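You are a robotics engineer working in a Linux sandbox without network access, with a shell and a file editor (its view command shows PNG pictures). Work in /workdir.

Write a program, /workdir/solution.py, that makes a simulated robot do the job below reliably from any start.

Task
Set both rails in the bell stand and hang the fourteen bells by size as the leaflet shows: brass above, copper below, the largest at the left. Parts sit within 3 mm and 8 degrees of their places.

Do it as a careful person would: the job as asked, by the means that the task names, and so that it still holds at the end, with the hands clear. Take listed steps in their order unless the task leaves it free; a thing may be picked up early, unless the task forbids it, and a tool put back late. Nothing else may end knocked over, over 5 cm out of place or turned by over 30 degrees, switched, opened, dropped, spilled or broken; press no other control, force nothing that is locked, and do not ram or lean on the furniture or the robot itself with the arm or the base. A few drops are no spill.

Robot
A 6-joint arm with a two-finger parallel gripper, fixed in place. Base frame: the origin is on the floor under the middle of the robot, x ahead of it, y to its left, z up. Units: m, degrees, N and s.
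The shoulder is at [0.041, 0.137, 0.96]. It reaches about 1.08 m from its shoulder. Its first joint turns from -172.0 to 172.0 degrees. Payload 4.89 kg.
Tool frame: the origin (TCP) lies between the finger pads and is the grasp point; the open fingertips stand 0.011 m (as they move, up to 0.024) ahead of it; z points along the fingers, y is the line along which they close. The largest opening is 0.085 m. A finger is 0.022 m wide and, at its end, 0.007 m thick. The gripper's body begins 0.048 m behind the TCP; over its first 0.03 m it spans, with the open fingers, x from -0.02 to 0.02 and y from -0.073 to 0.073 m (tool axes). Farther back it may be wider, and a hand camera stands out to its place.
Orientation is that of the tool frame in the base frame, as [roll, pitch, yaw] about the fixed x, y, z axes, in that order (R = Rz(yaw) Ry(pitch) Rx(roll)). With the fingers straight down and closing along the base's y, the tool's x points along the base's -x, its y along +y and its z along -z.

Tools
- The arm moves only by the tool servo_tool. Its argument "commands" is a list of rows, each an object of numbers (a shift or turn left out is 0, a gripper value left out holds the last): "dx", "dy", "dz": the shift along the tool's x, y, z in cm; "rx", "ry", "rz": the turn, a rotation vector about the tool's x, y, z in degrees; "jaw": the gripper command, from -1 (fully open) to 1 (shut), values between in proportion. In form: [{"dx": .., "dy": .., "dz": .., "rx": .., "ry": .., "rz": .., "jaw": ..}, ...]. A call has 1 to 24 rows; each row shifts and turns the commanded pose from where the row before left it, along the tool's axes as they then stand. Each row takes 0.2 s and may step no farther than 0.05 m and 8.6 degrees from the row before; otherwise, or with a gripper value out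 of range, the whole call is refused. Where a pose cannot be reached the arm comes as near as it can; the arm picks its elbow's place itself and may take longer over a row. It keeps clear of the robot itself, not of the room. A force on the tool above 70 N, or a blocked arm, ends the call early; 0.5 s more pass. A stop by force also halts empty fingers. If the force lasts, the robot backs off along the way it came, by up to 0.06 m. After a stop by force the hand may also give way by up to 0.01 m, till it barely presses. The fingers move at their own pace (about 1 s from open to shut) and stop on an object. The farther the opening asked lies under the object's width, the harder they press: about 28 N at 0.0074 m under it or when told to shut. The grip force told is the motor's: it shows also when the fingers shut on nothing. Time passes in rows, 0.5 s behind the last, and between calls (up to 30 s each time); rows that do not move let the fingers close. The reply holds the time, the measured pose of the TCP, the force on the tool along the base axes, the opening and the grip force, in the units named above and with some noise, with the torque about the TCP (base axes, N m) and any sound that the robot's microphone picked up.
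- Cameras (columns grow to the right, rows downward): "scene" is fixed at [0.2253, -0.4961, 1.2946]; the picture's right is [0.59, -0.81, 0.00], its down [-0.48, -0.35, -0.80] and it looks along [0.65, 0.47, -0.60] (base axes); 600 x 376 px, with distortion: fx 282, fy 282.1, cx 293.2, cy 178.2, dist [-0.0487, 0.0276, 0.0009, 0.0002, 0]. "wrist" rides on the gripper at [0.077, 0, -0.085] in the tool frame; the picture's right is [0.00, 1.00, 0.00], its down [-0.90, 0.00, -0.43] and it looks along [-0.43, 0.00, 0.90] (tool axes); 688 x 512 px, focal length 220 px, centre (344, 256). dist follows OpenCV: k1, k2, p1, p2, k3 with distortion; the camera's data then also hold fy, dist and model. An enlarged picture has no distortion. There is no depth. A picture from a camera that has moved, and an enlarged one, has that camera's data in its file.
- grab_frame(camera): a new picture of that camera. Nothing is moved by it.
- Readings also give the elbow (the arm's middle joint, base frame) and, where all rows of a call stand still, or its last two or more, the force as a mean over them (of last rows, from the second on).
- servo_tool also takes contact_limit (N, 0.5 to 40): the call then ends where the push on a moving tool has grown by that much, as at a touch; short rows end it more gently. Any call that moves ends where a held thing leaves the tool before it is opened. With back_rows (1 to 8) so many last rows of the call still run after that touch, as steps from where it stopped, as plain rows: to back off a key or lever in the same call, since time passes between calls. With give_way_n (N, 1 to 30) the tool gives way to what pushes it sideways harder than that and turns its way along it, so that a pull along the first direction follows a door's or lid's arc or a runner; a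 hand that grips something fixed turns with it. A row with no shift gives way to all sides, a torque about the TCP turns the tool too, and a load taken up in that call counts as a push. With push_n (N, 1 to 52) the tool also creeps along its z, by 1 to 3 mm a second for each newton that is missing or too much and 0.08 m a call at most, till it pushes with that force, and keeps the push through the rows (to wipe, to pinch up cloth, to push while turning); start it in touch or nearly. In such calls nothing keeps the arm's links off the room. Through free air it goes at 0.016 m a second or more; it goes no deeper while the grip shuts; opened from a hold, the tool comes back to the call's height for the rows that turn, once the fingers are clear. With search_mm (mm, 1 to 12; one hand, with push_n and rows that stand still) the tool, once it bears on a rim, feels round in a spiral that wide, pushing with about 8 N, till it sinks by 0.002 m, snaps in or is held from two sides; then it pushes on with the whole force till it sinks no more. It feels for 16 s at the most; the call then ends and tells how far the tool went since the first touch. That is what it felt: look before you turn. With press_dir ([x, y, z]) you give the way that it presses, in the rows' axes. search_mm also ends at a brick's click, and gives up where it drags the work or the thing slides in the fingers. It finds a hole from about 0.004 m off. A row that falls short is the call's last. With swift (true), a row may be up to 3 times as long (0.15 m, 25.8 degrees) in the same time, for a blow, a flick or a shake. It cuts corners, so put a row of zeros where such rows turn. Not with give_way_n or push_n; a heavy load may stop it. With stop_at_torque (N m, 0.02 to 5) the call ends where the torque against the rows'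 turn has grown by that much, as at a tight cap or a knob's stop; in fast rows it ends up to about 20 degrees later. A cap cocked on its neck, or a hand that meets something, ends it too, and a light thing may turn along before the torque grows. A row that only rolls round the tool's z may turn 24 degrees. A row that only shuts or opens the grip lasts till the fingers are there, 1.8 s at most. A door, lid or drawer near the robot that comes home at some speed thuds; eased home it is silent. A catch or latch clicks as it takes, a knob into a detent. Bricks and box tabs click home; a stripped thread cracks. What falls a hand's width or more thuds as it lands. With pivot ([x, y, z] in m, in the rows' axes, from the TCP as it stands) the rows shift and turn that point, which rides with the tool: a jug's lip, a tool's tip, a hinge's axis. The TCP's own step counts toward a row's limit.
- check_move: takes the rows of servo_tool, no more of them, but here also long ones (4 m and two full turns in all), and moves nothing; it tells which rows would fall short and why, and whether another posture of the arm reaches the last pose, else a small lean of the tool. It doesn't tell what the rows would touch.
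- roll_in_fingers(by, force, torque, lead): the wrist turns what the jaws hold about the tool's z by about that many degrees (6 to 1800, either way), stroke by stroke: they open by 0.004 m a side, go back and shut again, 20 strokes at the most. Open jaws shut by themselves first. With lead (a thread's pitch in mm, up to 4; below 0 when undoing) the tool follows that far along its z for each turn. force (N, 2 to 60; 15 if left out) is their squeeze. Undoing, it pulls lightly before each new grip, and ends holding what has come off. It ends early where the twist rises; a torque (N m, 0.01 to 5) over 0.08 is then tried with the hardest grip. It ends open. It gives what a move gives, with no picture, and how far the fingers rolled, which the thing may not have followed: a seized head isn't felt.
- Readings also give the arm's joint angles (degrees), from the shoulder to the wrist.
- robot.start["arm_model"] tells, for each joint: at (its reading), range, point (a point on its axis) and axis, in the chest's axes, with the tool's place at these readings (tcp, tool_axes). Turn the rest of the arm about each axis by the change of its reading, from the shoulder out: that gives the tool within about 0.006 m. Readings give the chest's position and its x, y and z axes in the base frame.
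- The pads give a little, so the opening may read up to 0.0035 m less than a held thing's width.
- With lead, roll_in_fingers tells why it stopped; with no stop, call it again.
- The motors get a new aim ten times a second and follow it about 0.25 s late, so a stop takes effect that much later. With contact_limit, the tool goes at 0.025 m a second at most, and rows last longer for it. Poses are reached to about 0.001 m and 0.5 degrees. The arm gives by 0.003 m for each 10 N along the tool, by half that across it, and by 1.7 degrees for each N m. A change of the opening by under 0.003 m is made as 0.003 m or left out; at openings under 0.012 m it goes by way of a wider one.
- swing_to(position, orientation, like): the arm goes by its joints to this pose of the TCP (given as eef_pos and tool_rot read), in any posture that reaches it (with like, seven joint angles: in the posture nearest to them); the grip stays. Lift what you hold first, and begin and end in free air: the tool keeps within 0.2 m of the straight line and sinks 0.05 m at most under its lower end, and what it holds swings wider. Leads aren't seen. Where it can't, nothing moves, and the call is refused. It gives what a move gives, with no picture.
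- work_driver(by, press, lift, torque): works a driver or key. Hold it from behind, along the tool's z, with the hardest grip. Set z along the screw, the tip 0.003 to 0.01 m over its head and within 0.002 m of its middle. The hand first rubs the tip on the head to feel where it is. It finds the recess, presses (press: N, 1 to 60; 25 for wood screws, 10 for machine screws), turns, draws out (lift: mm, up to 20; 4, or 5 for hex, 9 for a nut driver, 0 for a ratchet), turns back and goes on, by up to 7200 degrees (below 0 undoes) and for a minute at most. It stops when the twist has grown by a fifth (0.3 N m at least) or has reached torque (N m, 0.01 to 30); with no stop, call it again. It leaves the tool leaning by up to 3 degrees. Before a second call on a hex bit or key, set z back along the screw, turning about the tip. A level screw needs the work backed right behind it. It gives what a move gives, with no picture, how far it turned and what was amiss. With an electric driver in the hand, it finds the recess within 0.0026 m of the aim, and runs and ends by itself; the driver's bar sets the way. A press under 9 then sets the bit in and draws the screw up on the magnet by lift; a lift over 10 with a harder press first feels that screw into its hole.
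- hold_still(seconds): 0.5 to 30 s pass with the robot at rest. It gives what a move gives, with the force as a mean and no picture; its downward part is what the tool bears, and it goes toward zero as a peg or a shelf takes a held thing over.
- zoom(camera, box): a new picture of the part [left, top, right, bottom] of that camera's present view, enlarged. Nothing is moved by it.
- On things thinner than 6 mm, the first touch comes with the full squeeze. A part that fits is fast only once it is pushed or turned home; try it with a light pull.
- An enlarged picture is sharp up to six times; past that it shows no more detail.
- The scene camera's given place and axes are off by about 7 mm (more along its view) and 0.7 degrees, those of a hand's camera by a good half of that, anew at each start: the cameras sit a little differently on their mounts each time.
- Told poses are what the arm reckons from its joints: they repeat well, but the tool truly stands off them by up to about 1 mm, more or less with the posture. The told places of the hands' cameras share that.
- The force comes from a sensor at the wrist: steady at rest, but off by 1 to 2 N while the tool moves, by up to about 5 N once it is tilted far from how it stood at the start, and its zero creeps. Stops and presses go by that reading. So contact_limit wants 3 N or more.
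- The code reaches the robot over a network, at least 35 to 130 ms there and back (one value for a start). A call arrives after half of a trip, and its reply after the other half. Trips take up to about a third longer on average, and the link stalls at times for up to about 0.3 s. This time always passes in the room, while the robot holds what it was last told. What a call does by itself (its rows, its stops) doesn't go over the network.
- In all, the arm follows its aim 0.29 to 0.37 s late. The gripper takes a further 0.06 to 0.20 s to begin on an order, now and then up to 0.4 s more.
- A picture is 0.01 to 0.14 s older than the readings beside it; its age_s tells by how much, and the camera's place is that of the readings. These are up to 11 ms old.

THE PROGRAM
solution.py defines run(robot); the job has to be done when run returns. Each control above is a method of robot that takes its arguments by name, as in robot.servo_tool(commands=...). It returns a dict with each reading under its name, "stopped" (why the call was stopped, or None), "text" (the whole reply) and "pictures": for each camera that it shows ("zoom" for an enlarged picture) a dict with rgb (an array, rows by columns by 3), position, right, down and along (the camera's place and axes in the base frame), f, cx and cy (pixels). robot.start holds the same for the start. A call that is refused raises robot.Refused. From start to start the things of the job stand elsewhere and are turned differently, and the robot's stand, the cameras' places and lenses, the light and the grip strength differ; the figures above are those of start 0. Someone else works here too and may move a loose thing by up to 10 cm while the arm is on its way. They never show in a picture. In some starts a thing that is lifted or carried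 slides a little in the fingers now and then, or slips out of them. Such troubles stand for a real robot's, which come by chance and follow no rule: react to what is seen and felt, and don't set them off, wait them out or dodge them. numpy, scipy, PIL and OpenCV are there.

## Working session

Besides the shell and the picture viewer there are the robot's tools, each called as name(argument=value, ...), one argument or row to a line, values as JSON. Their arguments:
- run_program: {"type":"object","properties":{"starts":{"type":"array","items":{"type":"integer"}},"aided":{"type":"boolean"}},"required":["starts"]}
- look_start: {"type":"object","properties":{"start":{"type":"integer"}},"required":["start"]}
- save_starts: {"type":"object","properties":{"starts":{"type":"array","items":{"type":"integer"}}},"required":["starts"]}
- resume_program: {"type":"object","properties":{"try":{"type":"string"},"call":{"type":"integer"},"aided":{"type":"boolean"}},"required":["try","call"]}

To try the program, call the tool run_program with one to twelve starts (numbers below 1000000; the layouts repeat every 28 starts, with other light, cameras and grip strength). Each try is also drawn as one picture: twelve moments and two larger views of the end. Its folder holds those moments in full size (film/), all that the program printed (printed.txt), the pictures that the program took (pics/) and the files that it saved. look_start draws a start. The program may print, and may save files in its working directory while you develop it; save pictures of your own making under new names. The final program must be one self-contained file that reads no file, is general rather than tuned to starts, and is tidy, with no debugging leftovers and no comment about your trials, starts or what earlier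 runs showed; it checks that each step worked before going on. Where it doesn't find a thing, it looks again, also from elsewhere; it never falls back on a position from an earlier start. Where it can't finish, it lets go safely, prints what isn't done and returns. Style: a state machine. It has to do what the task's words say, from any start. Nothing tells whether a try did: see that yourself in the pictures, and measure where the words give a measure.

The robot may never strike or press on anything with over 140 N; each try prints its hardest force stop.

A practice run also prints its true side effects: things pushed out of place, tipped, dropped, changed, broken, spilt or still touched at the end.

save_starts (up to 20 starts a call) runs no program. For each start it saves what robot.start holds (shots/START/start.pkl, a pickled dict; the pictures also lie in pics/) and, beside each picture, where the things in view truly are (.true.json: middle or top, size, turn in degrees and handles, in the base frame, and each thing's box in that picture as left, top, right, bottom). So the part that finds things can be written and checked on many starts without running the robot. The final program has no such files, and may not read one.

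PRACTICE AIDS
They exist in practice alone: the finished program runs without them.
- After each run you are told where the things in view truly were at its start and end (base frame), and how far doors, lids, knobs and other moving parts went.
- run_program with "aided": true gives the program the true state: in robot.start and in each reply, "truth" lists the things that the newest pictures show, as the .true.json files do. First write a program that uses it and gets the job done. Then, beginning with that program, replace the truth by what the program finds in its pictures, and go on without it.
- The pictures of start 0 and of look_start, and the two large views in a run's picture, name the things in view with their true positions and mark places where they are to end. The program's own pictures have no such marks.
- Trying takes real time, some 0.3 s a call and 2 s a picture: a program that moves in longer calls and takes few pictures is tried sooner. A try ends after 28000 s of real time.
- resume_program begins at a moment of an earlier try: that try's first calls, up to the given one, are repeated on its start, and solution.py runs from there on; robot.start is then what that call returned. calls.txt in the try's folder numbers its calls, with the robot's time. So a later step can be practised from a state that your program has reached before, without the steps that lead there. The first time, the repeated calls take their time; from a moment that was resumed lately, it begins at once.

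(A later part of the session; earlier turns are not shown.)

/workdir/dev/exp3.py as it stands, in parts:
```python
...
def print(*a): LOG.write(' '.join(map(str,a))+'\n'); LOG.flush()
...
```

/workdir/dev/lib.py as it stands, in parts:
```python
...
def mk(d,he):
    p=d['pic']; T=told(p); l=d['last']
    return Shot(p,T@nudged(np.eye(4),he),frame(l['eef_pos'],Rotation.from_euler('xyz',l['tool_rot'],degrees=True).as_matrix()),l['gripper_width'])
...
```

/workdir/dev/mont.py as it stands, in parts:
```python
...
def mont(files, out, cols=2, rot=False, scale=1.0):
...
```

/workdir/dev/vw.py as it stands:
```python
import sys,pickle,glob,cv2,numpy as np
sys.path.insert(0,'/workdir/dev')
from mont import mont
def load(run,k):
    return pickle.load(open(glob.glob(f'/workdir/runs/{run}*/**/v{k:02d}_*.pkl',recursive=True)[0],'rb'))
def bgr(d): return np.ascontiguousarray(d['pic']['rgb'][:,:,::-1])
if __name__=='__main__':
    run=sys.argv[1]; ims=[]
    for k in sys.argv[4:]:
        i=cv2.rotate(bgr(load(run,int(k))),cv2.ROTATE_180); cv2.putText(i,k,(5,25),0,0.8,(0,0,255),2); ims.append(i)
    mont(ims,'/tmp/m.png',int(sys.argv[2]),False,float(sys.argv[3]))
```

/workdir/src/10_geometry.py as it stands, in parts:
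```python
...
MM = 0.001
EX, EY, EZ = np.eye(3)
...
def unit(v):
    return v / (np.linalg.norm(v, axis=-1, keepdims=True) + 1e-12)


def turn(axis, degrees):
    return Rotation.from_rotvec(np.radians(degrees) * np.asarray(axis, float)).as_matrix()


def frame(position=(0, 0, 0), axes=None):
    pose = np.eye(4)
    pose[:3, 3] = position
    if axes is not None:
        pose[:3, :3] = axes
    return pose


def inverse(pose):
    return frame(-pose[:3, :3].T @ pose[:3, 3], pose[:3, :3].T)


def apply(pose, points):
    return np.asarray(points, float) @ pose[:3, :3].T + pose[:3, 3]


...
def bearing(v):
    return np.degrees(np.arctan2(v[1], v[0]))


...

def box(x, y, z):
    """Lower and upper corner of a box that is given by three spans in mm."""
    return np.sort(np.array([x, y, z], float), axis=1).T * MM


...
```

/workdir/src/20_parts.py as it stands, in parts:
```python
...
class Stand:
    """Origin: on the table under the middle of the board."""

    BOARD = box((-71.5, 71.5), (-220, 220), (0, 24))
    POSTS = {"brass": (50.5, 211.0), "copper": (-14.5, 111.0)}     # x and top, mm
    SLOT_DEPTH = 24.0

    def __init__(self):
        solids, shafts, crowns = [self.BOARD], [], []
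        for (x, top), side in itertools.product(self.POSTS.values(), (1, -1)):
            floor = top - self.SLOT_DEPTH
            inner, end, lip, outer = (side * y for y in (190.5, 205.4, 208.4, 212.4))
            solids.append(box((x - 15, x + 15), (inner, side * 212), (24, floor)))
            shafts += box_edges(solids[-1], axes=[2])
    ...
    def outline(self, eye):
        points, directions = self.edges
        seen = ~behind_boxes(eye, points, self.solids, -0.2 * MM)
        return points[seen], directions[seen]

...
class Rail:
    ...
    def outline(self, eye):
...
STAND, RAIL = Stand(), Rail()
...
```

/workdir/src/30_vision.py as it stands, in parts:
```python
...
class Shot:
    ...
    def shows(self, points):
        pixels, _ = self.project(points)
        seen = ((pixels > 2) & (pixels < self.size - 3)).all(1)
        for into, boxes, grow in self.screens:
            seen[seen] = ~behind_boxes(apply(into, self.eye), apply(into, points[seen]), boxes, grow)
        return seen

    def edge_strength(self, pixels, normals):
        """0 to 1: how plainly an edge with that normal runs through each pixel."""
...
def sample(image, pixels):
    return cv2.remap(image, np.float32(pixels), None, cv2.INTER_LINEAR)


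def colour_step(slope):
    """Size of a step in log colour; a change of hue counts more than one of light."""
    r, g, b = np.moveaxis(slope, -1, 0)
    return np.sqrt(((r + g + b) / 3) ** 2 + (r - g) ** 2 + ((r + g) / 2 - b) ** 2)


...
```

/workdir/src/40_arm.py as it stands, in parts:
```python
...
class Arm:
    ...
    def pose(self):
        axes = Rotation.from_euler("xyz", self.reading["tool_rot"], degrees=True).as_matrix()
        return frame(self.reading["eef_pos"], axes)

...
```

```bash
cd /workdir; cat src/30_vision.py src/40_arm.py
```

```text
# ------------------------------------------------------------------ pictures

class Shot:
    """A picture of the wrist camera, with the poses of camera and tool."""

    def __init__(self, picture, camera, tool, opening):
        self.rgb = np.asarray(picture["rgb"])
        self.f = float(picture["f"])
        self.centre = np.array([picture["cx"], picture["cy"]]) - 0.5
        self.size = np.array(self.rgb.shape[1::-1])
        self.camera, self.tool, self.opening = camera, tool, opening
        self.screens = [(inverse(tool), hand_boxes(opening)[:-1], 1.0 * MM)]
        self.log = np.log(cv2.GaussianBlur(np.float32(self.rgb), (0, 0), 0.8) + 16)
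        self.slopes = [cv2.Sobel(self.log, cv2.CV_32F, *order, scale=0.125) for order in ((1, 0), (0, 1))]

    @property
    def eye(self):
        return self.camera[:3, 3]

    def project(self, points):
        """Pixels and depths of points of the base frame."""
        local = (points - self.eye) @ self.camera[:3, :3]
        depth = np.maximum(local[..., 2], 1e-4)
        return self.centre + self.f * local[..., :2] / depth[..., None], depth

    def shows(self, points):
        pixels, _ = self.project(points)
        seen = ((pixels > 2) & (pixels < self.size - 3)).all(1)
        for into, boxes, grow in self.screens:
            seen[seen] = ~behind_boxes(apply(into, self.eye), apply(into, points[seen]), boxes, grow)
        return seen

    def edge_strength(self, pixels, normals):
        """0 to 1: how plainly an edge with that normal runs through each pixel."""
        gx, gy = (sample(slope, pixels) for slope in self.slopes)
        nx, ny = np.float32(normals[..., :1]), np.float32(normals[..., 1:])
        across, along = (colour_step(g) for g in (gx * nx + gy * ny, gx * ny - gy * nx))
        strength = np.maximum(across - along, 0)
        return strength / (strength + 0.03)


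def sample(image, pixels):
    return cv2.remap(image, np.float32(pixels), None, cv2.INTER_LINEAR)


def colour_step(slope):
    """Size of a step in log colour; a change of hue counts more than one of light."""
    r, g, b = np.moveaxis(slope, -1, 0)
    return np.sqrt(((r + g + b) / 3) ** 2 + (r - g) ** 2 + ((r + g) / 2 - b) ** 2)


class EdgeSearch:
    """The edges that a picture holds on short lines across a part's outline."""

    def __init__(self, outline, pose, shot, reach):
        points, directions = outline(apply(inverse(pose), shot.eye))
        points, directions = apply(pose, points), directions @ pose[:3, :3].T
        seen = shot.shows(points)
        self.points, self.whole, self.count = points[seen], len(points), int(seen.sum())
        if not self.count:
            return
        pixels, depth = shot.project(self.points)
        self.normals = unit(np.cross(directions[seen], self.points - shot.eye))
        flat = (self.normals @ shot.camera[:3, :3])[:, :2]
        self.pixel = depth / shot.f * np.linalg.norm(flat, axis=1)        # metres to a pixel
        flat = unit(flat)[:, None]
        span = int(np.clip(reach / np.median(self.pixel), 3, 60))
        steps = np.arange(-span - 1, span + 2)
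        strength = shot.edge_strength(pixels[:, None] + steps[:, None] * flat, flat)
        before, here, after = strength[:, :-2], strength[:, 1:-1], strength[:, 2:]
        peaks = np.where((here > before) & (here >= after), here, 0)
        exact = steps[1:-1] + 0.5 * (after - before) / np.maximum(2 * here - before - after, 1e-6)
        best = np.argsort(-peaks, axis=1)[:, :6]
        self.strength = np.take_along_axis(peaks, best, 1)
        self.offsets = np.take_along_axis(exact, best, 1) * self.pixel[:, None]

    def levers(self, origin):
        """How each outline point moves across the outline as its part is nudged."""
        return np.c_[self.normals, np.cross(self.points - origin, self.normals)]

    def pull(self, moved, blur):
        """Offset of the likeliest edge for each point, and how well it fits (0 to 1)."""
        blur = np.maximum(blur, 0.8 * self.pixel)[:, None]
        fit = self.strength * np.exp(-0.5 * np.minimum(((self.offsets - moved[:, None]) / blur) ** 2, 50))
        best = fit.argmax(1)[:, None]
        return np.take_along_axis(self.offsets, best, 1)[:, 0], np.take_along_axis(fit, best, 1)[:, 0]


def settle(searches, levers, off_prior, freedom, reach):
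    """The step of the unknowns that lays the outlines on the edges."""
    step = np.zeros(len(freedom))
    for blur in reach * np.array([0.6, 0.45, 0.3, 0.2]):
        matrix, vector = np.diag(freedom ** -2.0), -off_prior / freedom ** 2
        for search, lever in zip(searches, levers):
            offsets, fit = search.pull(lever @ step, blur)
            weights = fit ** 2 / (4 * (blur ** 2 + search.pixel ** 2))
            matrix = matrix + lever.T @ (lever * weights[:, None])
            vector = vector + lever.T @ (weights * offsets)
        step = np.linalg.solve(matrix, vector)
    return step


def edge_searches(outline, pose, shots, reach):
    return [search for search in (EdgeSearch(outline, pose, shot, reach) for shot in shots) if search.count]


def support(outline, pose, shots, blur=0.5 * MM):
    """0 to 1: how well the pictures bear out a part at this pose."""
    searches = edge_searches(outline, pose, shots, 3 * blur)
    fits = [search.pull(np.zeros(search.count), blur)[1] for search in searches]
    return sum(fit.sum() for fit in fits) / max(sum(map(len, fits)), 30)


def align(outline, pose, shots, freedom, reaches=(6, 3, 1.5), prior=None):
    """Fits a part's pose to the edges of the pictures. Returns it with its support."""
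    prior = pose if prior is None else prior
    for reach in np.array(reaches) * MM:
        searches = edge_searches(outline, pose, shots, reach)
        levers = [search.levers(pose[:3, 3]) for search in searches]
        pose = nudged(pose, settle(searches, levers, difference(pose, prior), freedom, reach))
    return pose, support(outline, pose, shots)


# ------------------------------------------------------------------ the arm

def tool_axes(heading, lean=0.0, cant=0.0):
    """Fingers down, then leaned forward and canted to the left; the camera looks toward heading."""
    return turn(EZ, heading) @ turn(EX, cant) @ turn(EY, -lean) @ FINGERS_DOWN


def between(start, end, stride, swing=8.0):
    """Poses on the straight way from start to end, the last one being end."""
    distance, angle = apart(end, start)
    count = int(np.ceil(max(distance / stride, angle / swing, 1)))
    step = difference(end, start)
    return [nudged(start, step * (i + 1) / count) for i in range(count)]


class Linkage:
    """Closed-form kinematics of the arm with its elbow up."""

    def __init__(self, start):
        model = start["arm_model"]
        chest = np.array(start["chest position"])
        points, axes = chest + np.array(model["point"]), np.array(model["axis"])
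        self.base = points[0]
        self.offset = (points[5] - points[0]) @ axes[1]
        self.upper, self.fore = (np.linalg.norm(np.cross(points[b] - points[a], axes[1]))
                                 for a, b in ((1, 3), (3, 4)))
        self.wrist = (points[5] - points[6]) @ axes[5]
        self.hand = (chest + model["tcp"] - points[5]) @ axes[6]
        self.roll_limit = model["range"][6][1] - 8
        self.fold_limit = model["range"][3][1] - 10

    def cross_axis(self, tool):
        """The direction of the shoulder's, elbow's and first wrist joint's axes."""
        out = tool[:3, 3] - self.hand * tool[:3, 2] - self.base
        pan = bearing(out) - np.degrees(np.arcsin(min(self.offset / np.hypot(*out[:2]), 1)))
        return turn(EZ, pan) @ EY

    def roll(self, tool):
        """The last joint's turn from its middle, counter-clockwise from above."""
        cross = self.cross_axis(tool)
        return np.degrees(np.arctan2(-cross @ tool[:3, 0], cross @ tool[:3, 1]))

    def joints(self, tool):
        """The joints' places from the flange to the shoulder; None if the pose is out of reach."""
        cross, along = self.cross_axis(tool), tool[:3, 2]
        third = tool[:3, 3] - self.hand * along
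        second = third + self.wrist * unit(np.cross(cross, along))
        first = second - self.offset * cross
        span = np.linalg.norm(first - self.base)
        fold = np.degrees(np.arccos(np.clip(
            (span ** 2 - self.upper ** 2 - self.fore ** 2) / (2 * self.upper * self.fore), -1, 1)))
        if not 18 < fold < self.fold_limit or abs(cross @ along) > 0.92 or abs(self.roll(tool)) > self.roll_limit:
            return None
        rise = np.degrees(np.arccos((span ** 2 + self.upper ** 2 - self.fore ** 2) / (2 * span * self.upper)))
        elbow = self.base + self.upper * turn(cross, -rise) @ unit(first - self.base)
        return np.array([third + 0.1 * along, third, second, first, elbow, self.base])

    def reaches(self, tool):
        return self.joints(tool) is not None


class Arm:
    """Motion, grip and pictures in terms of poses of the base frame."""

    def __init__(self, robot):
        self.robot, self.reading = robot, robot.start
        self.linkage = Linkage(robot.start)
        self.lens = robot.start["pictures"]["wrist"]
        self.mount = inverse(self.pose) @ self.told_camera(self.lens)
        self.mount_error = np.eye(4)

    @property
    def pose(self):
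        axes = Rotation.from_euler("xyz", self.reading["tool_rot"], degrees=True).as_matrix()
        return frame(self.reading["eef_pos"], axes)

    @property
    def opening(self):
        return max(self.reading["gripper_width"], 0.0)

    @property
    def force(self):
        return np.array(self.reading.get("mean force", self.reading["force"]))

    @property
    def holding(self):
        return self.opening > 2 * MM and self.reading["grip_force"] > 8

    def move(self, *poses, stride=40 * MM, swing=8.0, opening=None, touch=None, rest=0):
        """Goes through the poses; with touch, only until it feels so many newtons. False if stopped."""
        rows, last = [], self.pose
        for goal in poses:
            for pose in between(last, goal, stride, swing):
                step = difference(inverse(last) @ pose, np.eye(4))
                values = np.r_[100 * step[:3], np.degrees(step[3:])].tolist()
                rows.append(dict(zip(("dx", "dy", "dz", "rx", "ry", "rz"), values)))
                last = pose
        rows += [{"dx": 0.0} for _ in range(rest)]
        if opening is not None:
            rows[0]["jaw"] = self.jaw(opening)
        limit = {"contact_limit": touch} if touch else {}
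        for first in range(0, len(rows), 24):
            self.reading = self.robot.servo_tool(commands=rows[first:first + 24], **limit)
            if self.reading["stopped"]:
                return False
        return True

    def trim(self, pose):
        """Takes out what a longer move fell short by."""
        for _ in range(2):
            distance, angle = apart(pose, self.pose)
            if distance < 0.7 * MM and angle < 0.5:
                break
            self.move(pose, stride=5 * MM, rest=1)

    @staticmethod
    def jaw(opening):
        return float(np.clip(1 - 2 * opening / FULL_OPENING, -1, 1))

    def grip(self, opening):
        self.reading = self.robot.servo_tool(commands=[{"jaw": self.jaw(opening)}, {"dx": 0.0}, {"dx": 0.0}])

    @staticmethod
    def told_camera(picture):
        axes = np.array([picture[name] for name in ("right", "down", "along")]).T
        return frame(picture["position"], Rotation.from_matrix(axes).as_matrix())

    def viewpoint(self, target, distance, heading, lean, below=12.0):
        """The tool pose that has the target so many degrees off the camera's axis, away from the fingers."""
        axes = tool_axes(heading, lean)
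        sight = axes @ self.mount[:3, :3] @ turn(EX, below) @ EZ
        return frame(target - distance * sight - axes @ self.mount[:3, 3], axes)

    def shoot(self, target=None, radius=None):
        """A wrist picture; with a target, enlarged on a ball of that radius round it."""
        if target is None:
            picture = self.robot.grab_frame(camera="wrist")["pictures"]["wrist"]
        else:
            local = apply(inverse(self.pose @ self.mount @ self.mount_error), target)
            size = np.array(self.lens["rgb"].shape[1::-1])
            scale = self.lens["f"] / max(local[2], 0.03)
            half = size / 2 * np.clip(2 * scale * radius / size[1], 1 / 5, 0.9)
            middle = np.clip([self.lens["cx"], self.lens["cy"]] + scale * local[:2], half, size - half)
            window = [int(round(v)) for v in np.r_[middle - half, middle + half]]
            picture = self.robot.zoom(camera="wrist", box=window)["pictures"]["zoom"]
        told = self.told_camera(picture)
        return Shot(picture, told @ self.mount_error, told @ inverse(self.mount), self.opening)
```

```bash
cd /workdir; cat dev/lib.py dev/rec.py dev/exp4.py dev/mont.py dev/truth.py
```

```text
import sys,glob,pickle,os,time; sys.path.insert(0,'/workdir/dev')
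for _f in sorted(glob.glob('/workdir/src/[0-9]*.py')): exec(compile(open(_f).read(),_f,'exec'))
from vw import load
from mont import mont
from truth import truth
np.set_printoptions(suppress=True,linewidth=180,precision=4)
NOM=frame([0.0765,0,-0.085],np.array([[0,1,0],[-0.9025,0,-0.4307],[-0.4307,0,0.9025]]).T)
def told(p): return frame(p['position'],Rotation.from_matrix(np.array([p[k] for k in('right','down','along')]).T).as_matrix())
def mk(d,he):
    p=d['pic']; T=told(p); l=d['last']
    return Shot(p,T@nudged(np.eye(4),he),frame(l['eef_pos'],Rotation.from_euler('xyz',l['tool_rot'],degrees=True).as_matrix()),l['gripper_width'])
def draw(shot,items,scale=1,rot=True):
    im=np.ascontiguousarray(shot.rgb[:,:,::-1])
    if scale!=1: im=cv2.resize(im,None,fx=scale,fy=scale,interpolation=cv2.INTER_CUBIC)
    for k,(o,pose) in enumerate(items):
        P=apply(pose,o(apply(inverse(pose),shot.eye))[0]); P=P[shot.shows(P)]
        for u in (shot.project(P)[0]+.5)*scale-.5: cv2.circle(im,tuple(np.int32(np.round(u*16))),14,(0,255,0),-1,cv2.LINE_AA,4)
    return cv2.rotate(im,cv2.ROTATE_180) if rot else im
def true_bells(th):
    out=[]
    for t in th:
        if t['name'].endswith('bell'):
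            m=t['name'].split()[0]; r=int(round(((48 if m=='brass' else 47)-t['size'][0]*1000)/4)); b=BELLS[r+7*(m!='brass')]
            out.append((b,frame([*t['centre'][:2],t['foot_top_z'][0]+b.drop],turn(EZ,t['yaw']+90))))
    return out


# ---- development recorder
import pickle as _pk, builtins as _b, time as _t
_LOG=open('log.txt','w'); _META=[]
def log(*a): _LOG.write(' '.join(map(str,a))+'\n'); _LOG.flush()
class _Rec:
    def __init__(s,r): s.r=r; s.start=r.start; s.Refused=r.Refused; s.last=r.start; s.tag=''; s.n=0; s.truth=r.start.get('truth')
    def __getattr__(s,name):
        def f(**kw):
            out=getattr(s.r,name)(**kw); s.n+=1
            if 'truth' in out: s.truth=out['truth']
            if 'eef_pos' in out:
                s.last=out
                if out['stopped'] or out.get('heard'): log('   [call',s.n,'t',out['time'],str(out['stopped']).split(';')[0],out.get('heard',''),out['eef_pos'],out['force'],']')
            for p in out['pictures'].values():
                _META.append(dict(pic={k:v for k,v in p.items() if k!='rgb'},tag=s.tag,call=s.n,truth=out.get('truth'),last={k:s.last[k] for k in('eef_pos','tool_rot','gripper_width','grip_force','time','joint angles','elbow')}))
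                _pk.dump(_META,open('meta.pkl','wb'))
            return out
        return f
def run(robot):
    robot=_Rec(robot); a=Arm(robot); th=robot.start['truth']; rng=np.random.default_rng(int(abs(a.pose[1,3])*1e4))
    def up(z=1.06): a.move(frame([*a.pose[:2,3],max(z,a.pose[2,3])],a.pose[:3,:3]))
    def look(tag,t,d,h,l,r,**k):
        for l in (l,l+10,l+20,l+30):
            T=a.viewpoint(t,d,h,l,**k)
            if a.linkage.reaches(T): break
        else: log('unreach',tag); return
        a.move(T,rest=1); robot.tag=tag; a.shoot(t if r else None,r)
        J=a.linkage.joints(a.pose); log(tag,T[:3,3].round(3),np.round(apart(T,a.pose),4),J is not None and (J[4]-a.reading['elbow']).round(3),round(a.linkage.roll(a.pose)),a.reading['joint angles'])
    up(1.1); a.move(frame([0.55,0,1.15],tool_axes(0,22)),rest=1); robot.tag='over'; a.shoot()
    st=[t for t in robot.truth if t['name']=='bell stand'][0]; S=frame([*st['centre'][:2],0.74],turn(EZ,st['yaw']+90))
    c=apply(S,[0,0,0.08])
    for h,l,d in ((0,30,0.30),(55,20,0.36),(0,-5,0.33),(-55,20,0.36)): look('cal',c,d,h,l,0.21)
    c=apply(S,[-0.19,0,0.03])
    for h,l,d in ((-50,15,0.3),(0,-10,0.27),(50,15,0.3)): look('rails',c,d,h,l,0.19)
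    def survey(tag,c,r=0.19):
        for h,l in ((-50,22),(0,-5),(50,22)): look(tag,c,0.34,h+bearing(c)*0.5,l,r)
    survey('brass',apply(S,[-0.09,0.36,0.03])); 
    def drops(metal,side):
        B=[t for t in th if t['name'].startswith(metal) and t['tilt']==0 and np.hypot(*t['centre'][:2])<0.93]
        for k,i in enumerate(rng.permutation(len(B))[:4]):
            t=B[i]; h=wrapped(t['yaw']+90,180)
            G=frame([*t['centre'][:2],t['foot_top_z'][1]-0.0106],tool_axes(h,10))@frame([0,0,0.007-fingertip(0.021)])
            up(1.0); a.move(frame([*G[:2,3],1.0],G[:3,:3]),opening=0.04); a.move(shifted(G,0.03*EZ)); a.move(G,stride=0.01); a.grip(0)
            a.move(shifted(G,0.09*EZ)); robot.tag='held'; a.shoot(apply(a.pose,[0,0,0.03]),0.035)
            p=apply(S,[rng.uniform(-0.17,-0.04),side*rng.uniform(0.28,0.4),0.16]) if k<2 else apply(S,[rng.uniform(-0.11,-0.02),side*rng.uniform(0.02,0.12),0.16])
            a.move(frame([*a.pose[:2,3],1.03],G[:3,:3]),frame([*p[:2],1.03],tool_axes(0,10))); a.move(frame(p,tool_axes(rng.uniform(-20,20),45,rng.uniform(-20,20)))); a.grip(0.085)
        up()
    drops('brass',1); survey('brass2',apply(S,[-0.09,0.36,0.03])); up()
    a.move(frame(apply(S,[-0.2,-0.2,0.33]),tool_axes(0,10)))
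    survey('copper',apply(S,[-0.09,-0.36,0.03])); drops('copper',-1); survey('copper2',apply(S,[-0.09,-0.36,0.03])); up()
    survey('mid',apply(S,[-0.09,0,0.03]))
import sys, cv2, numpy as np
def mont(files, out, cols=2, rot=False, scale=1.0):
    ims=[cv2.imread(f) if isinstance(f,str) else f for f in files]
    if rot: ims=[cv2.rotate(i,cv2.ROTATE_180) for i in ims]
    if scale!=1: ims=[cv2.resize(i,None,fx=scale,fy=scale,interpolation=cv2.INTER_AREA if scale<1 else cv2.INTER_CUBIC) for i in ims]
    h=max(i.shape[0] for i in ims); w=max(i.shape[1] for i in ims)
    rows=(len(ims)+cols-1)//cols
    M=np.zeros((rows*h,cols*w,3),np.uint8)
    for k,i in enumerate(ims):
        M[k//cols*h:k//cols*h+i.shape[0],k%cols*w:k%cols*w+i.shape[1]]=i
    cv2.imwrite(out,M)
if __name__=='__main__':
    a=sys.argv[1:]
    rot='-r' in a; a=[x for x in a if x!='-r']
    cols=2; scale=1
    for x in list(a):
        if x.startswith('-c'): cols=int(x[2:]); a.remove(x)
        if x.startswith('-s'): scale=float(x[2:]); a.remove(x)
    mont(a[1:],a[0],cols,rot,scale)
import json,os,numpy as np
def truth(s):
    s=s if os.path.exists(f'/workdir/shots/{s}') else s%28
    th={}
    for c in('scene','wrist'):
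        for t in json.load(open(f'/workdir/shots/{s}/pics/000_{c}.true.json'))['things']:
            th[(t['name'],tuple(t['centre']))]=t
    return list(th.values())
```

```bash
cd /workdir; ls runs/009_start6 runs/009_start6/pics | head -90; cat runs/009_start6/log.txt | cut -c1-200; python -c "
import pickle
m=pickle.load(open('runs/009_start6/meta.pkl','rb'))
print([(i,x['tag']) for i,x in enumerate(m)])
print(m[8]['truth'][:3])
"
```

```text
runs/009_start6:
calls.txt
film
film.png
log.txt
meta.pkl
pics
printed.txt
solution.py

runs/009_start6/pics:
000_scene.json
000_scene.png
000_wrist.json
000_wrist.png
003_wrist.json
003_wrist.png
006_zoom.json
006_zoom.png
008_zoom.json
008_zoom.png
011_zoom.json
011_zoom.png
013_zoom.json
013_zoom.png
015_zoom.json
015_zoom.png
018_zoom.json
018_zoom.png
021_zoom.json
021_zoom.png
023_zoom.json
023_zoom.png
026_zoom.json
026_zoom.png
028_zoom.json
028_zoom.png
037_zoom.json
037_zoom.png
050_zoom.json
050_zoom.png
063_zoom.json
063_zoom.png
076_zoom.json
076_zoom.png
084_zoom.json
084_zoom.png
086_zoom.json
086_zoom.png
089_zoom.json
089_zoom.png
094_zoom.json
094_zoom.png
096_zoom.json
096_zoom.png
098_zoom.json
098_zoom.png
107_zoom.json
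107_zoom.png
119_zoom.json
119_zoom.png
131_zoom.json
131_zoom.png
142_zoom.json
142_zoom.png
149_zoom.json
149_zoom.png
152_zoom.json
152_zoom.png
154_zoom.json
154_zoom.png
157_zoom.json
157_zoom.png
159_zoom.json
159_zoom.png
162_zoom.json
162_zoom.png
cal [0.788 0.041 1.002] [0.0008 0.3606] [-0.001 -0.007  0.   ] 8 [-8.7, 22.7, 0.0, 96.3, 148.5, 86.0, -7.6]
cal [ 0.829 -0.039  1.067] [2.000e-04 2.236e-01] [-0.003 -0.006 -0.001] 73 [-19.1, 32.2, 0.0, 62.9, 100.8, 70.7, -73.3]
cal [0.864 0.041 1.055] [0.0007 0.1414] [-0.002 -0.007  0.   ] 7 [-6.9, 41.4, 0.0, 47.4, 93.7, 89.3, -6.9]
cal [0.83  0.12  1.067] [0.0007 0.1414] [ 0.    -0.007 -0.   ] -58 [4.3, 35.4, 0.0, 59.1, 104.9, 107.3, 57.7]
rails [0.665 0.076 0.971] [0.0003 0.1   ] [-0.001 -0.007 -0.   ] -48 [-1.0, 15.9, 0.0, 101.6, 127.5, 101.3, 48.2]
rails [0.739 0.041 0.942] [0.0007 0.3369] [-0.001 -0.007 -0.   ] 7 [-7.5, 34.1, 0.0, 72.9, 96.8, 91.2, -7.3]
rails [0.664 0.005 0.971] [2.000e-04 4.161e-01] [-0.002 -0.006 -0.   ] 68 [-18.2, 13.6, 0.0, 103.4, 123.0, 75.9, -67.7]
brass [0.72  0.457 0.997] [0.0006 0.1366] [ 0.004 -0.006  0.   ] -66 [31.1, 41.7, 0.0, 58.8, 109.1, 110.2, 66.2]
brass [0.772 0.395 1.014] [0.0007 0.228 ] [ 0.002 -0.006 -0.   ] -6 [19.7, 43.1, 0.0, 50.4, 98.6, 90.5, 6.4]
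brass [0.752 0.316 0.997] [0.0006 0.2819] [ 0.001 -0.007  0.   ] 53 [8.7, 29.9, 0.0, 79.3, 122.5, 72.5, -52.7]
   [call 33 t 48.2 None thud [0.8223, 0.4234, 0.901] [-3.7, 2.7, 2.6] ]
   [call 39 t 59.9 stopped in row 3: the held thing left the tool  [0.6659, 0.4484, 0.8859] [0.2, -0.4, 0.2] ]
   [call 53 t 87.7 None thud [0.7838, 0.1079, 0.9004] [-3.5, 2.6, 2.1] ]
brass2 [0.72  0.457 0.997] [0.0012 0.2455] [ 0.004 -0.006 -0.   ] -66 [31.1, 41.3, 0.0, 59.4, 109.5, 110.2, 66.0]
brass2 [0.772 0.395 1.014] [0.0005 0.2299] [ 0.002 -0.007 -0.001] -6 [19.7, 43.4, 0.0, 49.7, 97.9, 90.5, 6.3]
brass2 [0.752 0.316 0.997] [0.0007 0.2743] [ 0.001 -0.007 -0.   ] 53 [8.7, 29.8, 0.0, 79.7, 122.9, 72.1, -52.6]
copper [ 0.75  -0.237  0.997] [0.0011 0.2205] [-0.003 -0.006 -0.   ] -34 [-25.4, 27.2, 0.0, 84.9, 130.1, 102.4, 33.7]
copper [ 0.814 -0.323  1.015] [0.0009 0.2034] [-0.003 -0.005 -0.001] 21 [-32.1, 53.5, 0.0, 28.8, 77.5, 91.8, -21.0]
copper [ 0.721 -0.379  0.997] [0.001  0.2864] [-0.005 -0.005 -0.   ] 86 [-47.0, 34.6, 0.0, 69.0, 105.4, 67.8, -85.8]
   [call 88 t 147.2 None thud [0.7418, -0.3344, 0.9002] [-3.2, 3.0, 1.9] ]
   [call 98 t 164.9 None thud [0.7194, -0.2496, 0.9005] [-3.8, 2.8, 2.8] ]
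copper2 [ 0.75  -0.237  0.997] [0.0007 0.3616] [-0.003 -0.006  0.001] -33 [-25.5, 27.1, 0.0, 85.2, 130.4, 102.3, 33.4]
copper2 [ 0.814 -0.323  1.015] [3.000e-04 3.793e-01] [-0.004 -0.006 -0.   ] 21 [-32.0, 53.8, 0.0, 28.4, 77.3, 92.1, -20.8]
copper2 [ 0.721 -0.379  0.997] [4.000e-04 4.747e-01] [-0.005 -0.005 -0.   ] 86 [-46.9, 34.3, 0.0, 69.5, 106.0, 68.0, -85.6]
mid [0.733 0.111 0.997] [0.0027 0.25  ] [ 0.001 -0.007 -0.   ] -50 [4.1, 22.7, 0.0, 90.1, 126.7, 107.1, 50.5]
mid [0.814 0.041 1.015] [0.001  0.4467] [-0.001 -0.006 -0.001] 8 [-7.0, 40.0, 0.0, 53.1, 88.0, 90.3, -8.3]
mid [ 0.736 -0.033  0.997] [0.0016 0.5471] [-0.003 -0.006  0.   ] 72 [-21.8, 20.8, 0.0, 91.0, 118.5, 69.4, -72.3]
[(0, 'over'), (1, 'cal'), (2, 'cal'), (3, 'cal'), (4, 'cal'), (5, 'rails'), (6, 'rails'), (7, 'rails'), (8, 'brass'), (9, 'brass'), (10, 'brass'), (11, 'held'), (12, 'held'), (13, 'held'), (14, 'held'), (15, 'brass2'), (16, 'brass2'), (17, 'brass2'), (18, 'copper'), (19, 'copper'), (20, 'copper'), (21, 'held'), (22, 'held'), (23, 'held'), (24, 'held'), (25, 'copper2'), (26, 'copper2'), (27, 'copper2'), (28, 'mid'), (29, 'mid'), (30, 'mid')]
[{'name': 'bell stand', 'centre': [0.885, 0.04, 0.845], 'size': [0.44, 0.144, 0.211], 'yaw': -90.0, 'tilt': 0, 'foot_top_z': [0.74, 0.951]}, {'name': 'hook rail', 'centre': [0.636, 0.007, 0.76], 'size': [0.41, 0.051, 0.022], 'yaw': -94.0, 'tilt': 24, 'foot_top_z': [0.735, 0.785]}, {'name': 'hook rail', 'centre': [0.727, 0.04, 0.769], 'size': [0.41, 0.051, 0.022], 'yaw': -90.0, 'tilt': 0, 'foot_top_z': [0.758, 0.78]}]
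```

View /workdir/start0/pics/000_scene.png

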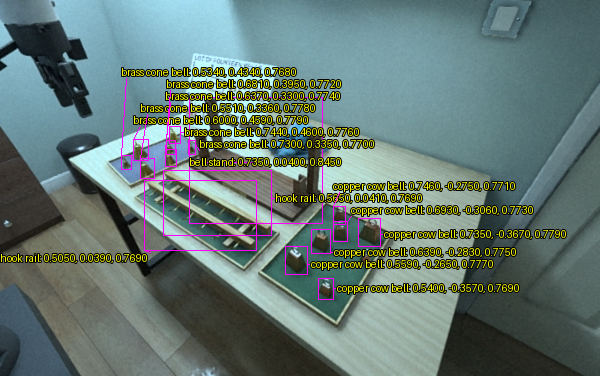

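```bash
cd /workdir; cat >> dev/lib.py <<'EOF'
def run_meta(run):
    d=run if os.path.isdir(run) else glob.glob(f'/workdir/runs/{run}')[0]
    m=pickle.load(open(d+'/meta.pkl','rb')); fs=[f for f in sorted(glob.glob(d+'/pics/*.png'),key=lambda f:int(os.path.basename(f).split('_')[0])) if not os.path.basename(f).startswith('000')]
    for x,f in zip(m,fs): x['file']=f
    return m
def with_rgb(x):
    x=dict(x); x['pic']=dict(x['pic'],rgb=cv2.imread(x['file'])[:,:,::-1].copy()); return x
EOF
python - <<'EOF'
exec(open('/workdir/dev/lib.py').read())
m=run_meta('009_start6')
mont([m[i]['file'] for i in (0,1,2,3,4,5,6,7,8)],'/tmp/a.png',3,True,0.75)
mont([m[i]['file'] for i in (9,10,15,16,17,25,26,27,28)],'/tmp/b.png',3,True,0.75)
EOF
```

```text
(no output)
```

View /tmp/a.png

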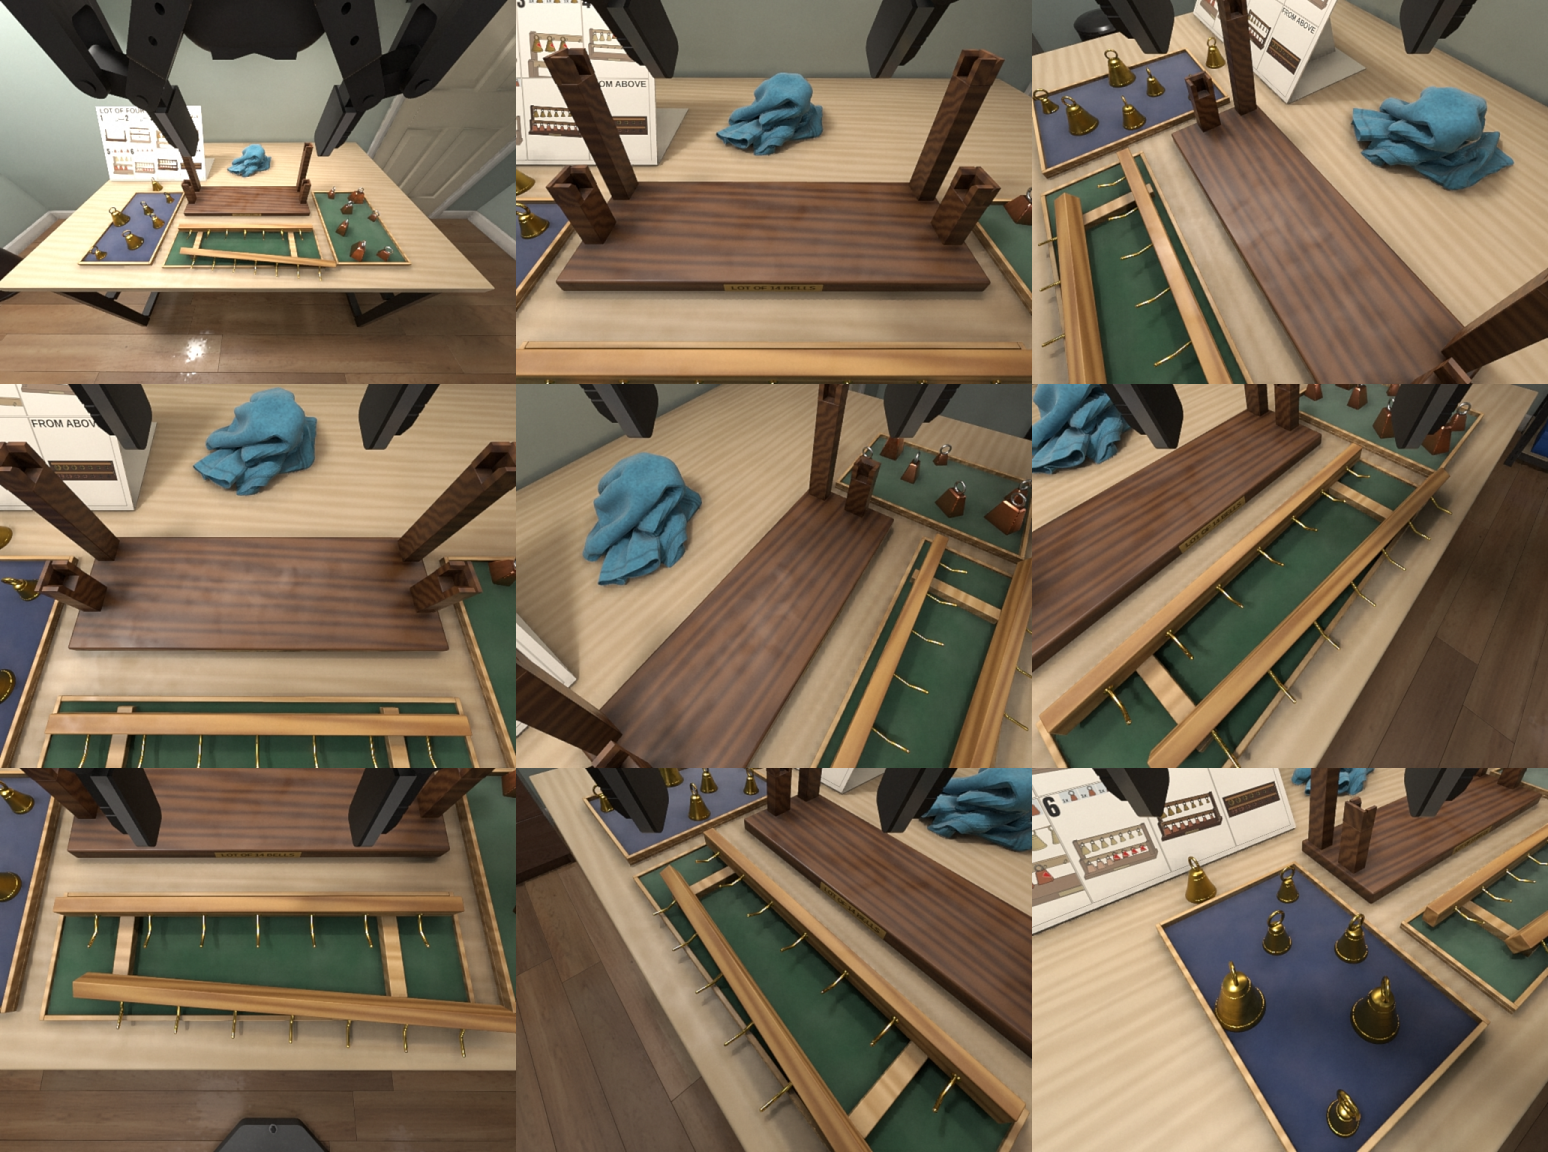

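View /tmp/b.png

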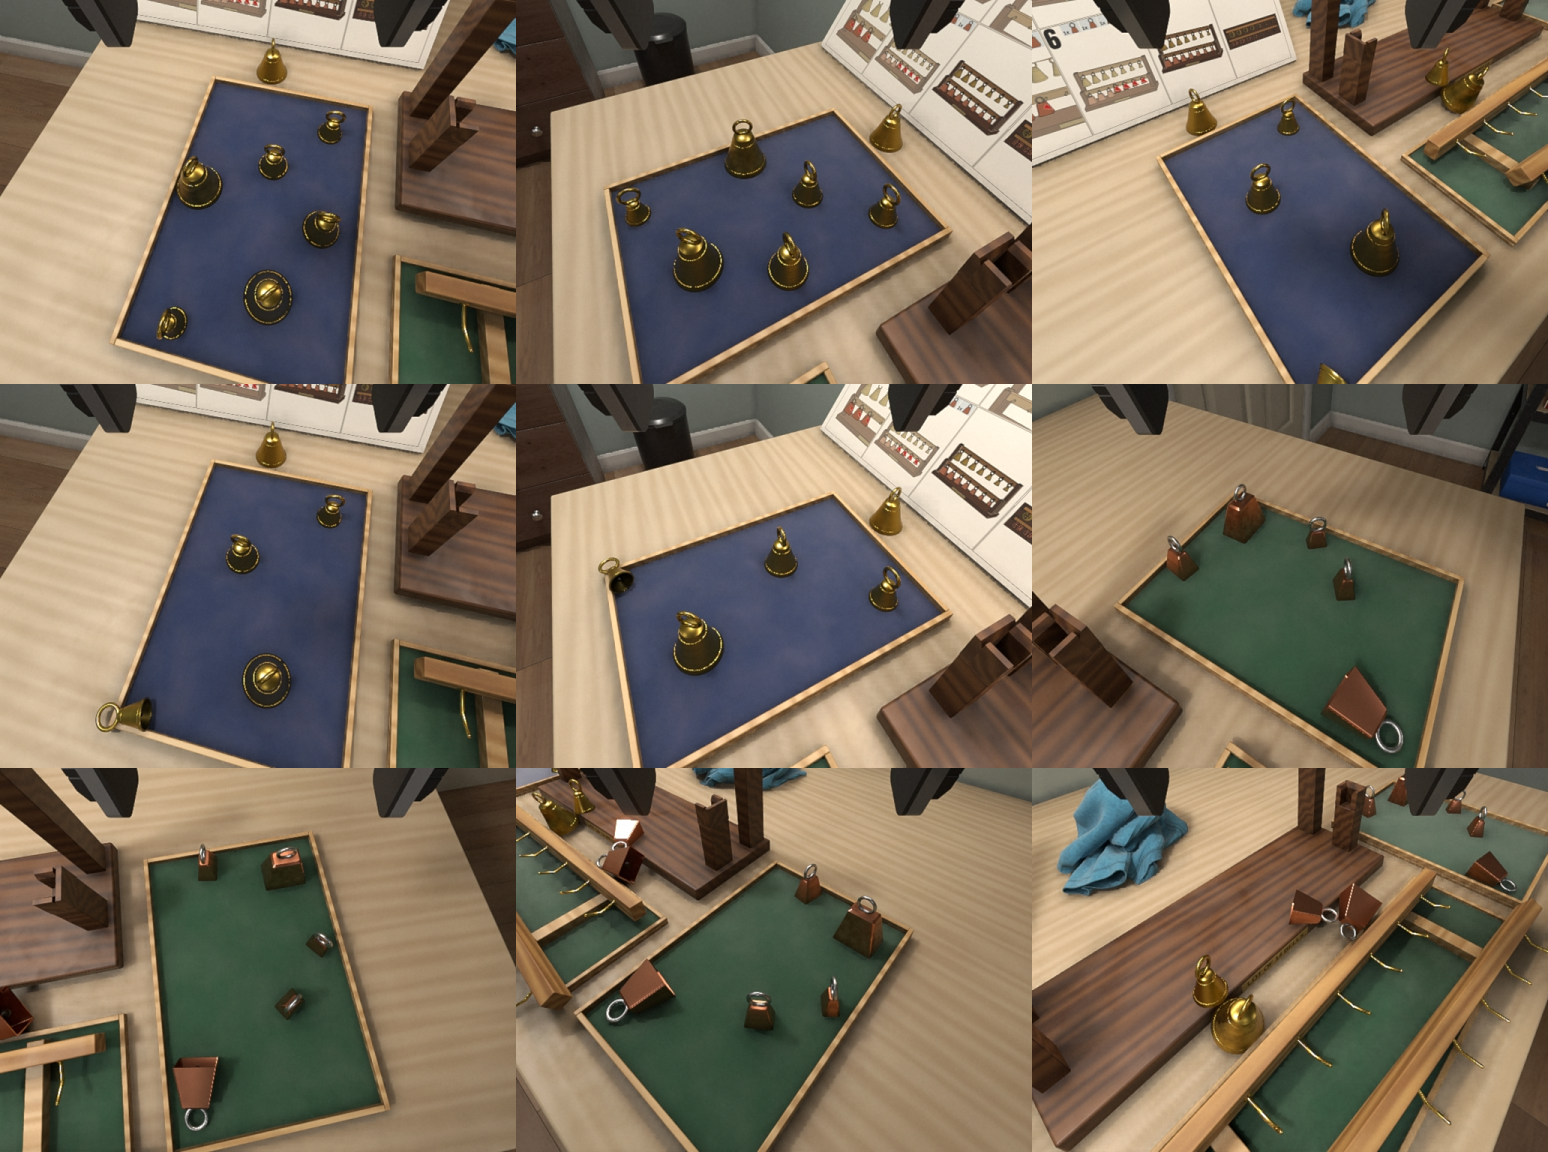

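```bash
cd /workdir; sed -i 's/SLOT_DEPTH = 24.0/SLOT_DEPTH = 26.0/' src/20_parts.py
python - <<'EOF'
import re
p='/workdir/src/30_vision.py'; s=open(p).read()
s=s.replace('''        self.slopes = [cv2.Sobel(self.log, cv2.CV_32F, *order, scale=0.125) for order in ((1, 0), (0, 1))]
''','''        self.slopes = [cv2.Sobel(self.log, cv2.CV_32F, *order, scale=0.125) for order in ((1, 0), (0, 1))]
        self.spread = {}
''')
a=s.index('    def edge_strength'); b=s.index('def sample')
s=s[:a]+'''    def outline(self, outline, pose):
        """The points of a part's outline that are in view, and the outline's normals there."""
        points, directions = outline(apply(inverse(pose), self.eye))
        points, directions = apply(pose, points), directions @ pose[:3, :3].T
        seen = self.shows(points)
        return points[seen], unit(np.cross(directions[seen], points[seen] - self.eye))

    def spread_edges(self, radius):
        """For each of a few directions, a map of the edges within so many pixels."""
        if radius not in self.spread:
            discs = [cv2.getStructuringElement(cv2.MORPH_ELLIPSE, (2 * r + 1,) * 2) for r in (radius // 2, radius)]
            maps = []
            for angle in np.float32(np.arange(DIRECTIONS) * np.pi / DIRECTIONS):
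                edges = edge_strength(*self.slopes, np.cos(angle), np.sin(angle)) ** 2
                maps.append(np.pad(sum(cv2.dilate(edges, disc) for disc in discs)[1:-1, 1:-1], 1))
            self.spread[radius] = np.uint8(127 * np.array(maps))
        return self.spread[radius]


'''+s[b:]
s=s.replace('''class EdgeSearch:''','''def edge_strength(gx, gy, nx, ny):
    """0 to 1: how plainly the slopes tell of an edge with that normal."""
    strength = np.maximum(colour_step(gx * nx + gy * ny) - colour_step(gx * ny - gy * nx), 0)
    return strength / (strength + 0.03)


def scan(outline, pose, shots, offsets, tolerance, most=60):
    """A rough score for a part at the pose, shifted by each of the offsets."""
    total, count = np.zeros(len(offsets)), 0
    for shot in shots:
        points, normals = shot.outline(outline, pose)
        some = slice(None, None, len(points) // most + 1)
        axes = shot.camera[:3, :3]
        direction = np.int32(np.round(bearing((normals[some] @ axes).T) * DIRECTIONS / 180)) % DIRECTIONS
        x, y, z = np.float32((points[some] - shot.eye) @ axes).T[:, None] + np.float32(offsets @ axes).T[..., None]
        scale = shot.f / np.maximum(z, 0.01)
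        column, row = (np.int32(np.clip(side * scale + np.float32(centre + 0.5), 0, int(size) - 1))
                       for side, centre, size in zip((x, y), shot.centre, shot.size))
        radius = int(np.clip(round(tolerance * shot.f / shot.distance), 1, 24))
        total += shot.spread_edges(radius)[direction, row, column].sum(1)
        count += len(direction)
    return total / 255 / max(count, most * len(shots) / 2)


class EdgeSearch:''')
s=s.replace('''        points, directions = outline(apply(inverse(pose), shot.eye))
        points, directions = apply(pose, points), directions @ pose[:3, :3].T
        seen = shot.shows(points)
        self.points, self.whole, self.count = points[seen], len(points), int(seen.sum())
''','''        self.points, self.normals = shot.outline(outline, pose)
        self.count = len(self.points)
''').replace('''        self.normals = unit(np.cross(directions[seen], self.points - shot.eye))
''','').replace('''        strength = shot.edge_strength(pixels[:, None] + steps[:, None] * flat, flat)
''','''        slopes = [sample(slope, pixels[:, None] + steps[:, None] * flat) for slope in shot.slopes]
        strength = edge_strength(*slopes, np.float32(flat[..., :1]), np.float32(flat[..., 1:]))
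''').replace('''class Shot:
    """A picture of the wrist camera, with the poses of camera and tool."""

    def __init__(self, picture, camera, tool, opening):''','''DIRECTIONS = 12


class Shot:
    """A picture of the wrist camera, with the poses of camera and tool and the distance of its subject."""

    def __init__(self, picture, camera, tool, opening, distance):''').replace('self.camera, self.tool, self.opening = camera, tool, opening','self.camera, self.tool, self.opening, self.distance = camera, tool, opening, distance')
open(p,'w').write(s)
p='/workdir/src/10_geometry.py'; s=open(p).read()
s=s.replace('''def box(x, y, z):''','''def grid(x, y, z, step):
    """Points at even steps between three pairs of limits, all given in mm."""
    ticks = [np.arange(low, high + 1e-6, by) for (low, high), by in zip((x, y, z), np.broadcast_to(step, 3))]
    return np.stack(np.meshgrid(*ticks, indexing="ij"), axis=-1).reshape(-1, 3) * MM


def box(x, y, z):''')
open(p,'w').write(s)
p='/workdir/dev/lib.py'; s=open(p).read()
s=s.replace("def mk(d,he):","def mk(d,he,dist=0.33):").replace("l['gripper_width'])","l['gripper_width'],dist)")
open(p,'w').write(s)
EOF
cat > dev/t3.py <<'EOF'
exec(open('/workdir/dev/lib.py').read())
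for st in (6,9,18,21,23,25):
    m=run_meta(f'009_start{st}'); sh=mk(with_rgb(m[0]),np.zeros(6),0.6); t0=time.time()
    res=[]
    for x in (0.65,0.8,0.95):
      for y in (-0.15,0,0.15):
        off=grid((-75,75),(-75,75),(0,0),7.5)
        for yaw in range(-20,21,2):
            P=frame([x,y,0.74],turn(EZ,yaw)); sc=scan(STAND.outline,P,[sh],off,0.007,200); i=sc.argmax(); res.append((sc[i],*(P[:3,3]+off[i]),yaw))
    res=np.array(sorted(res)[::-1]); t=[t for t in m[0]['truth'] if t['name']=='bell stand'][0]
    far=res[np.hypot(*(res[:,1:3]-res[0,1:3]).T)>0.03]
    print(st,res[0],far[0],t['centre'],t['yaw']+90,round(time.time()-t0,2))
EOF
python dev/t3.py
```

```text
6 [0.7279 0.89   0.0375 0.74   0.    ] [  0.5304   0.92     0.0375   0.74   -10.    ] [0.885, 0.04, 0.845] 0.0 1.21
9 [ 0.7285  0.7925 -0.0525  0.74   -2.    ] [  0.5189   0.8225  -0.045    0.74   -12.    ] [0.789, -0.053, 0.845] -2.0 1.17
18 [ 0.7294  0.8975 -0.0525  0.74    4.    ] [ 0.5783  0.8675 -0.06    0.74   14.    ] [0.885, -0.057, 0.845] 4.0 1.16
21 [ 0.7336  0.7775 -0.06    0.74    0.    ] [  0.5254   0.815   -0.06     0.74   -10.    ] [0.785, -0.06, 0.845] 0.0 1.21
23 [ 0.6886  0.875   0.09    0.74   -2.    ] [ 0.5108  0.845   0.075   0.74   10.    ] [0.885, 0.083, 0.845] 1.0 1.19
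25 [0.7368 0.935  0.0375 0.74   2.    ] [ 0.6246  0.905   0.0375  0.74   10.    ] [0.935, 0.04, 0.845] 0.0 1.22
```

```bash
cd /workdir; cat > dev/t4.py <<'EOF'
exec(open('/workdir/dev/lib.py').read())
m=run_meta('009_start6')
im=cv2.imread(m[3]['file']); im=cv2.rotate(im,cv2.ROTATE_180)
a=im[0:110,90:230]; b=im[0:110,460:600]
g=lambda x:np.uint8(255*(x/255.)**0.5)
mont([g(a),g(b)],'/tmp/a.png',2,False,5)
print(m[3]['pic'])
EOF
python dev/t4.py
```

```text
{'position': array([0.7801, 0.0393, 1.1333]), 'right': array([-0.0016,  1.    ,  0.0016]), 'down': array([0.8613, 0.0006, 0.5081]), 'along': array([ 0.5081,  0.0022, -0.8613]), 'f': 393.2, 'cx': 344.0, 'cy': 340.1, 'age_s': 0.021}
```

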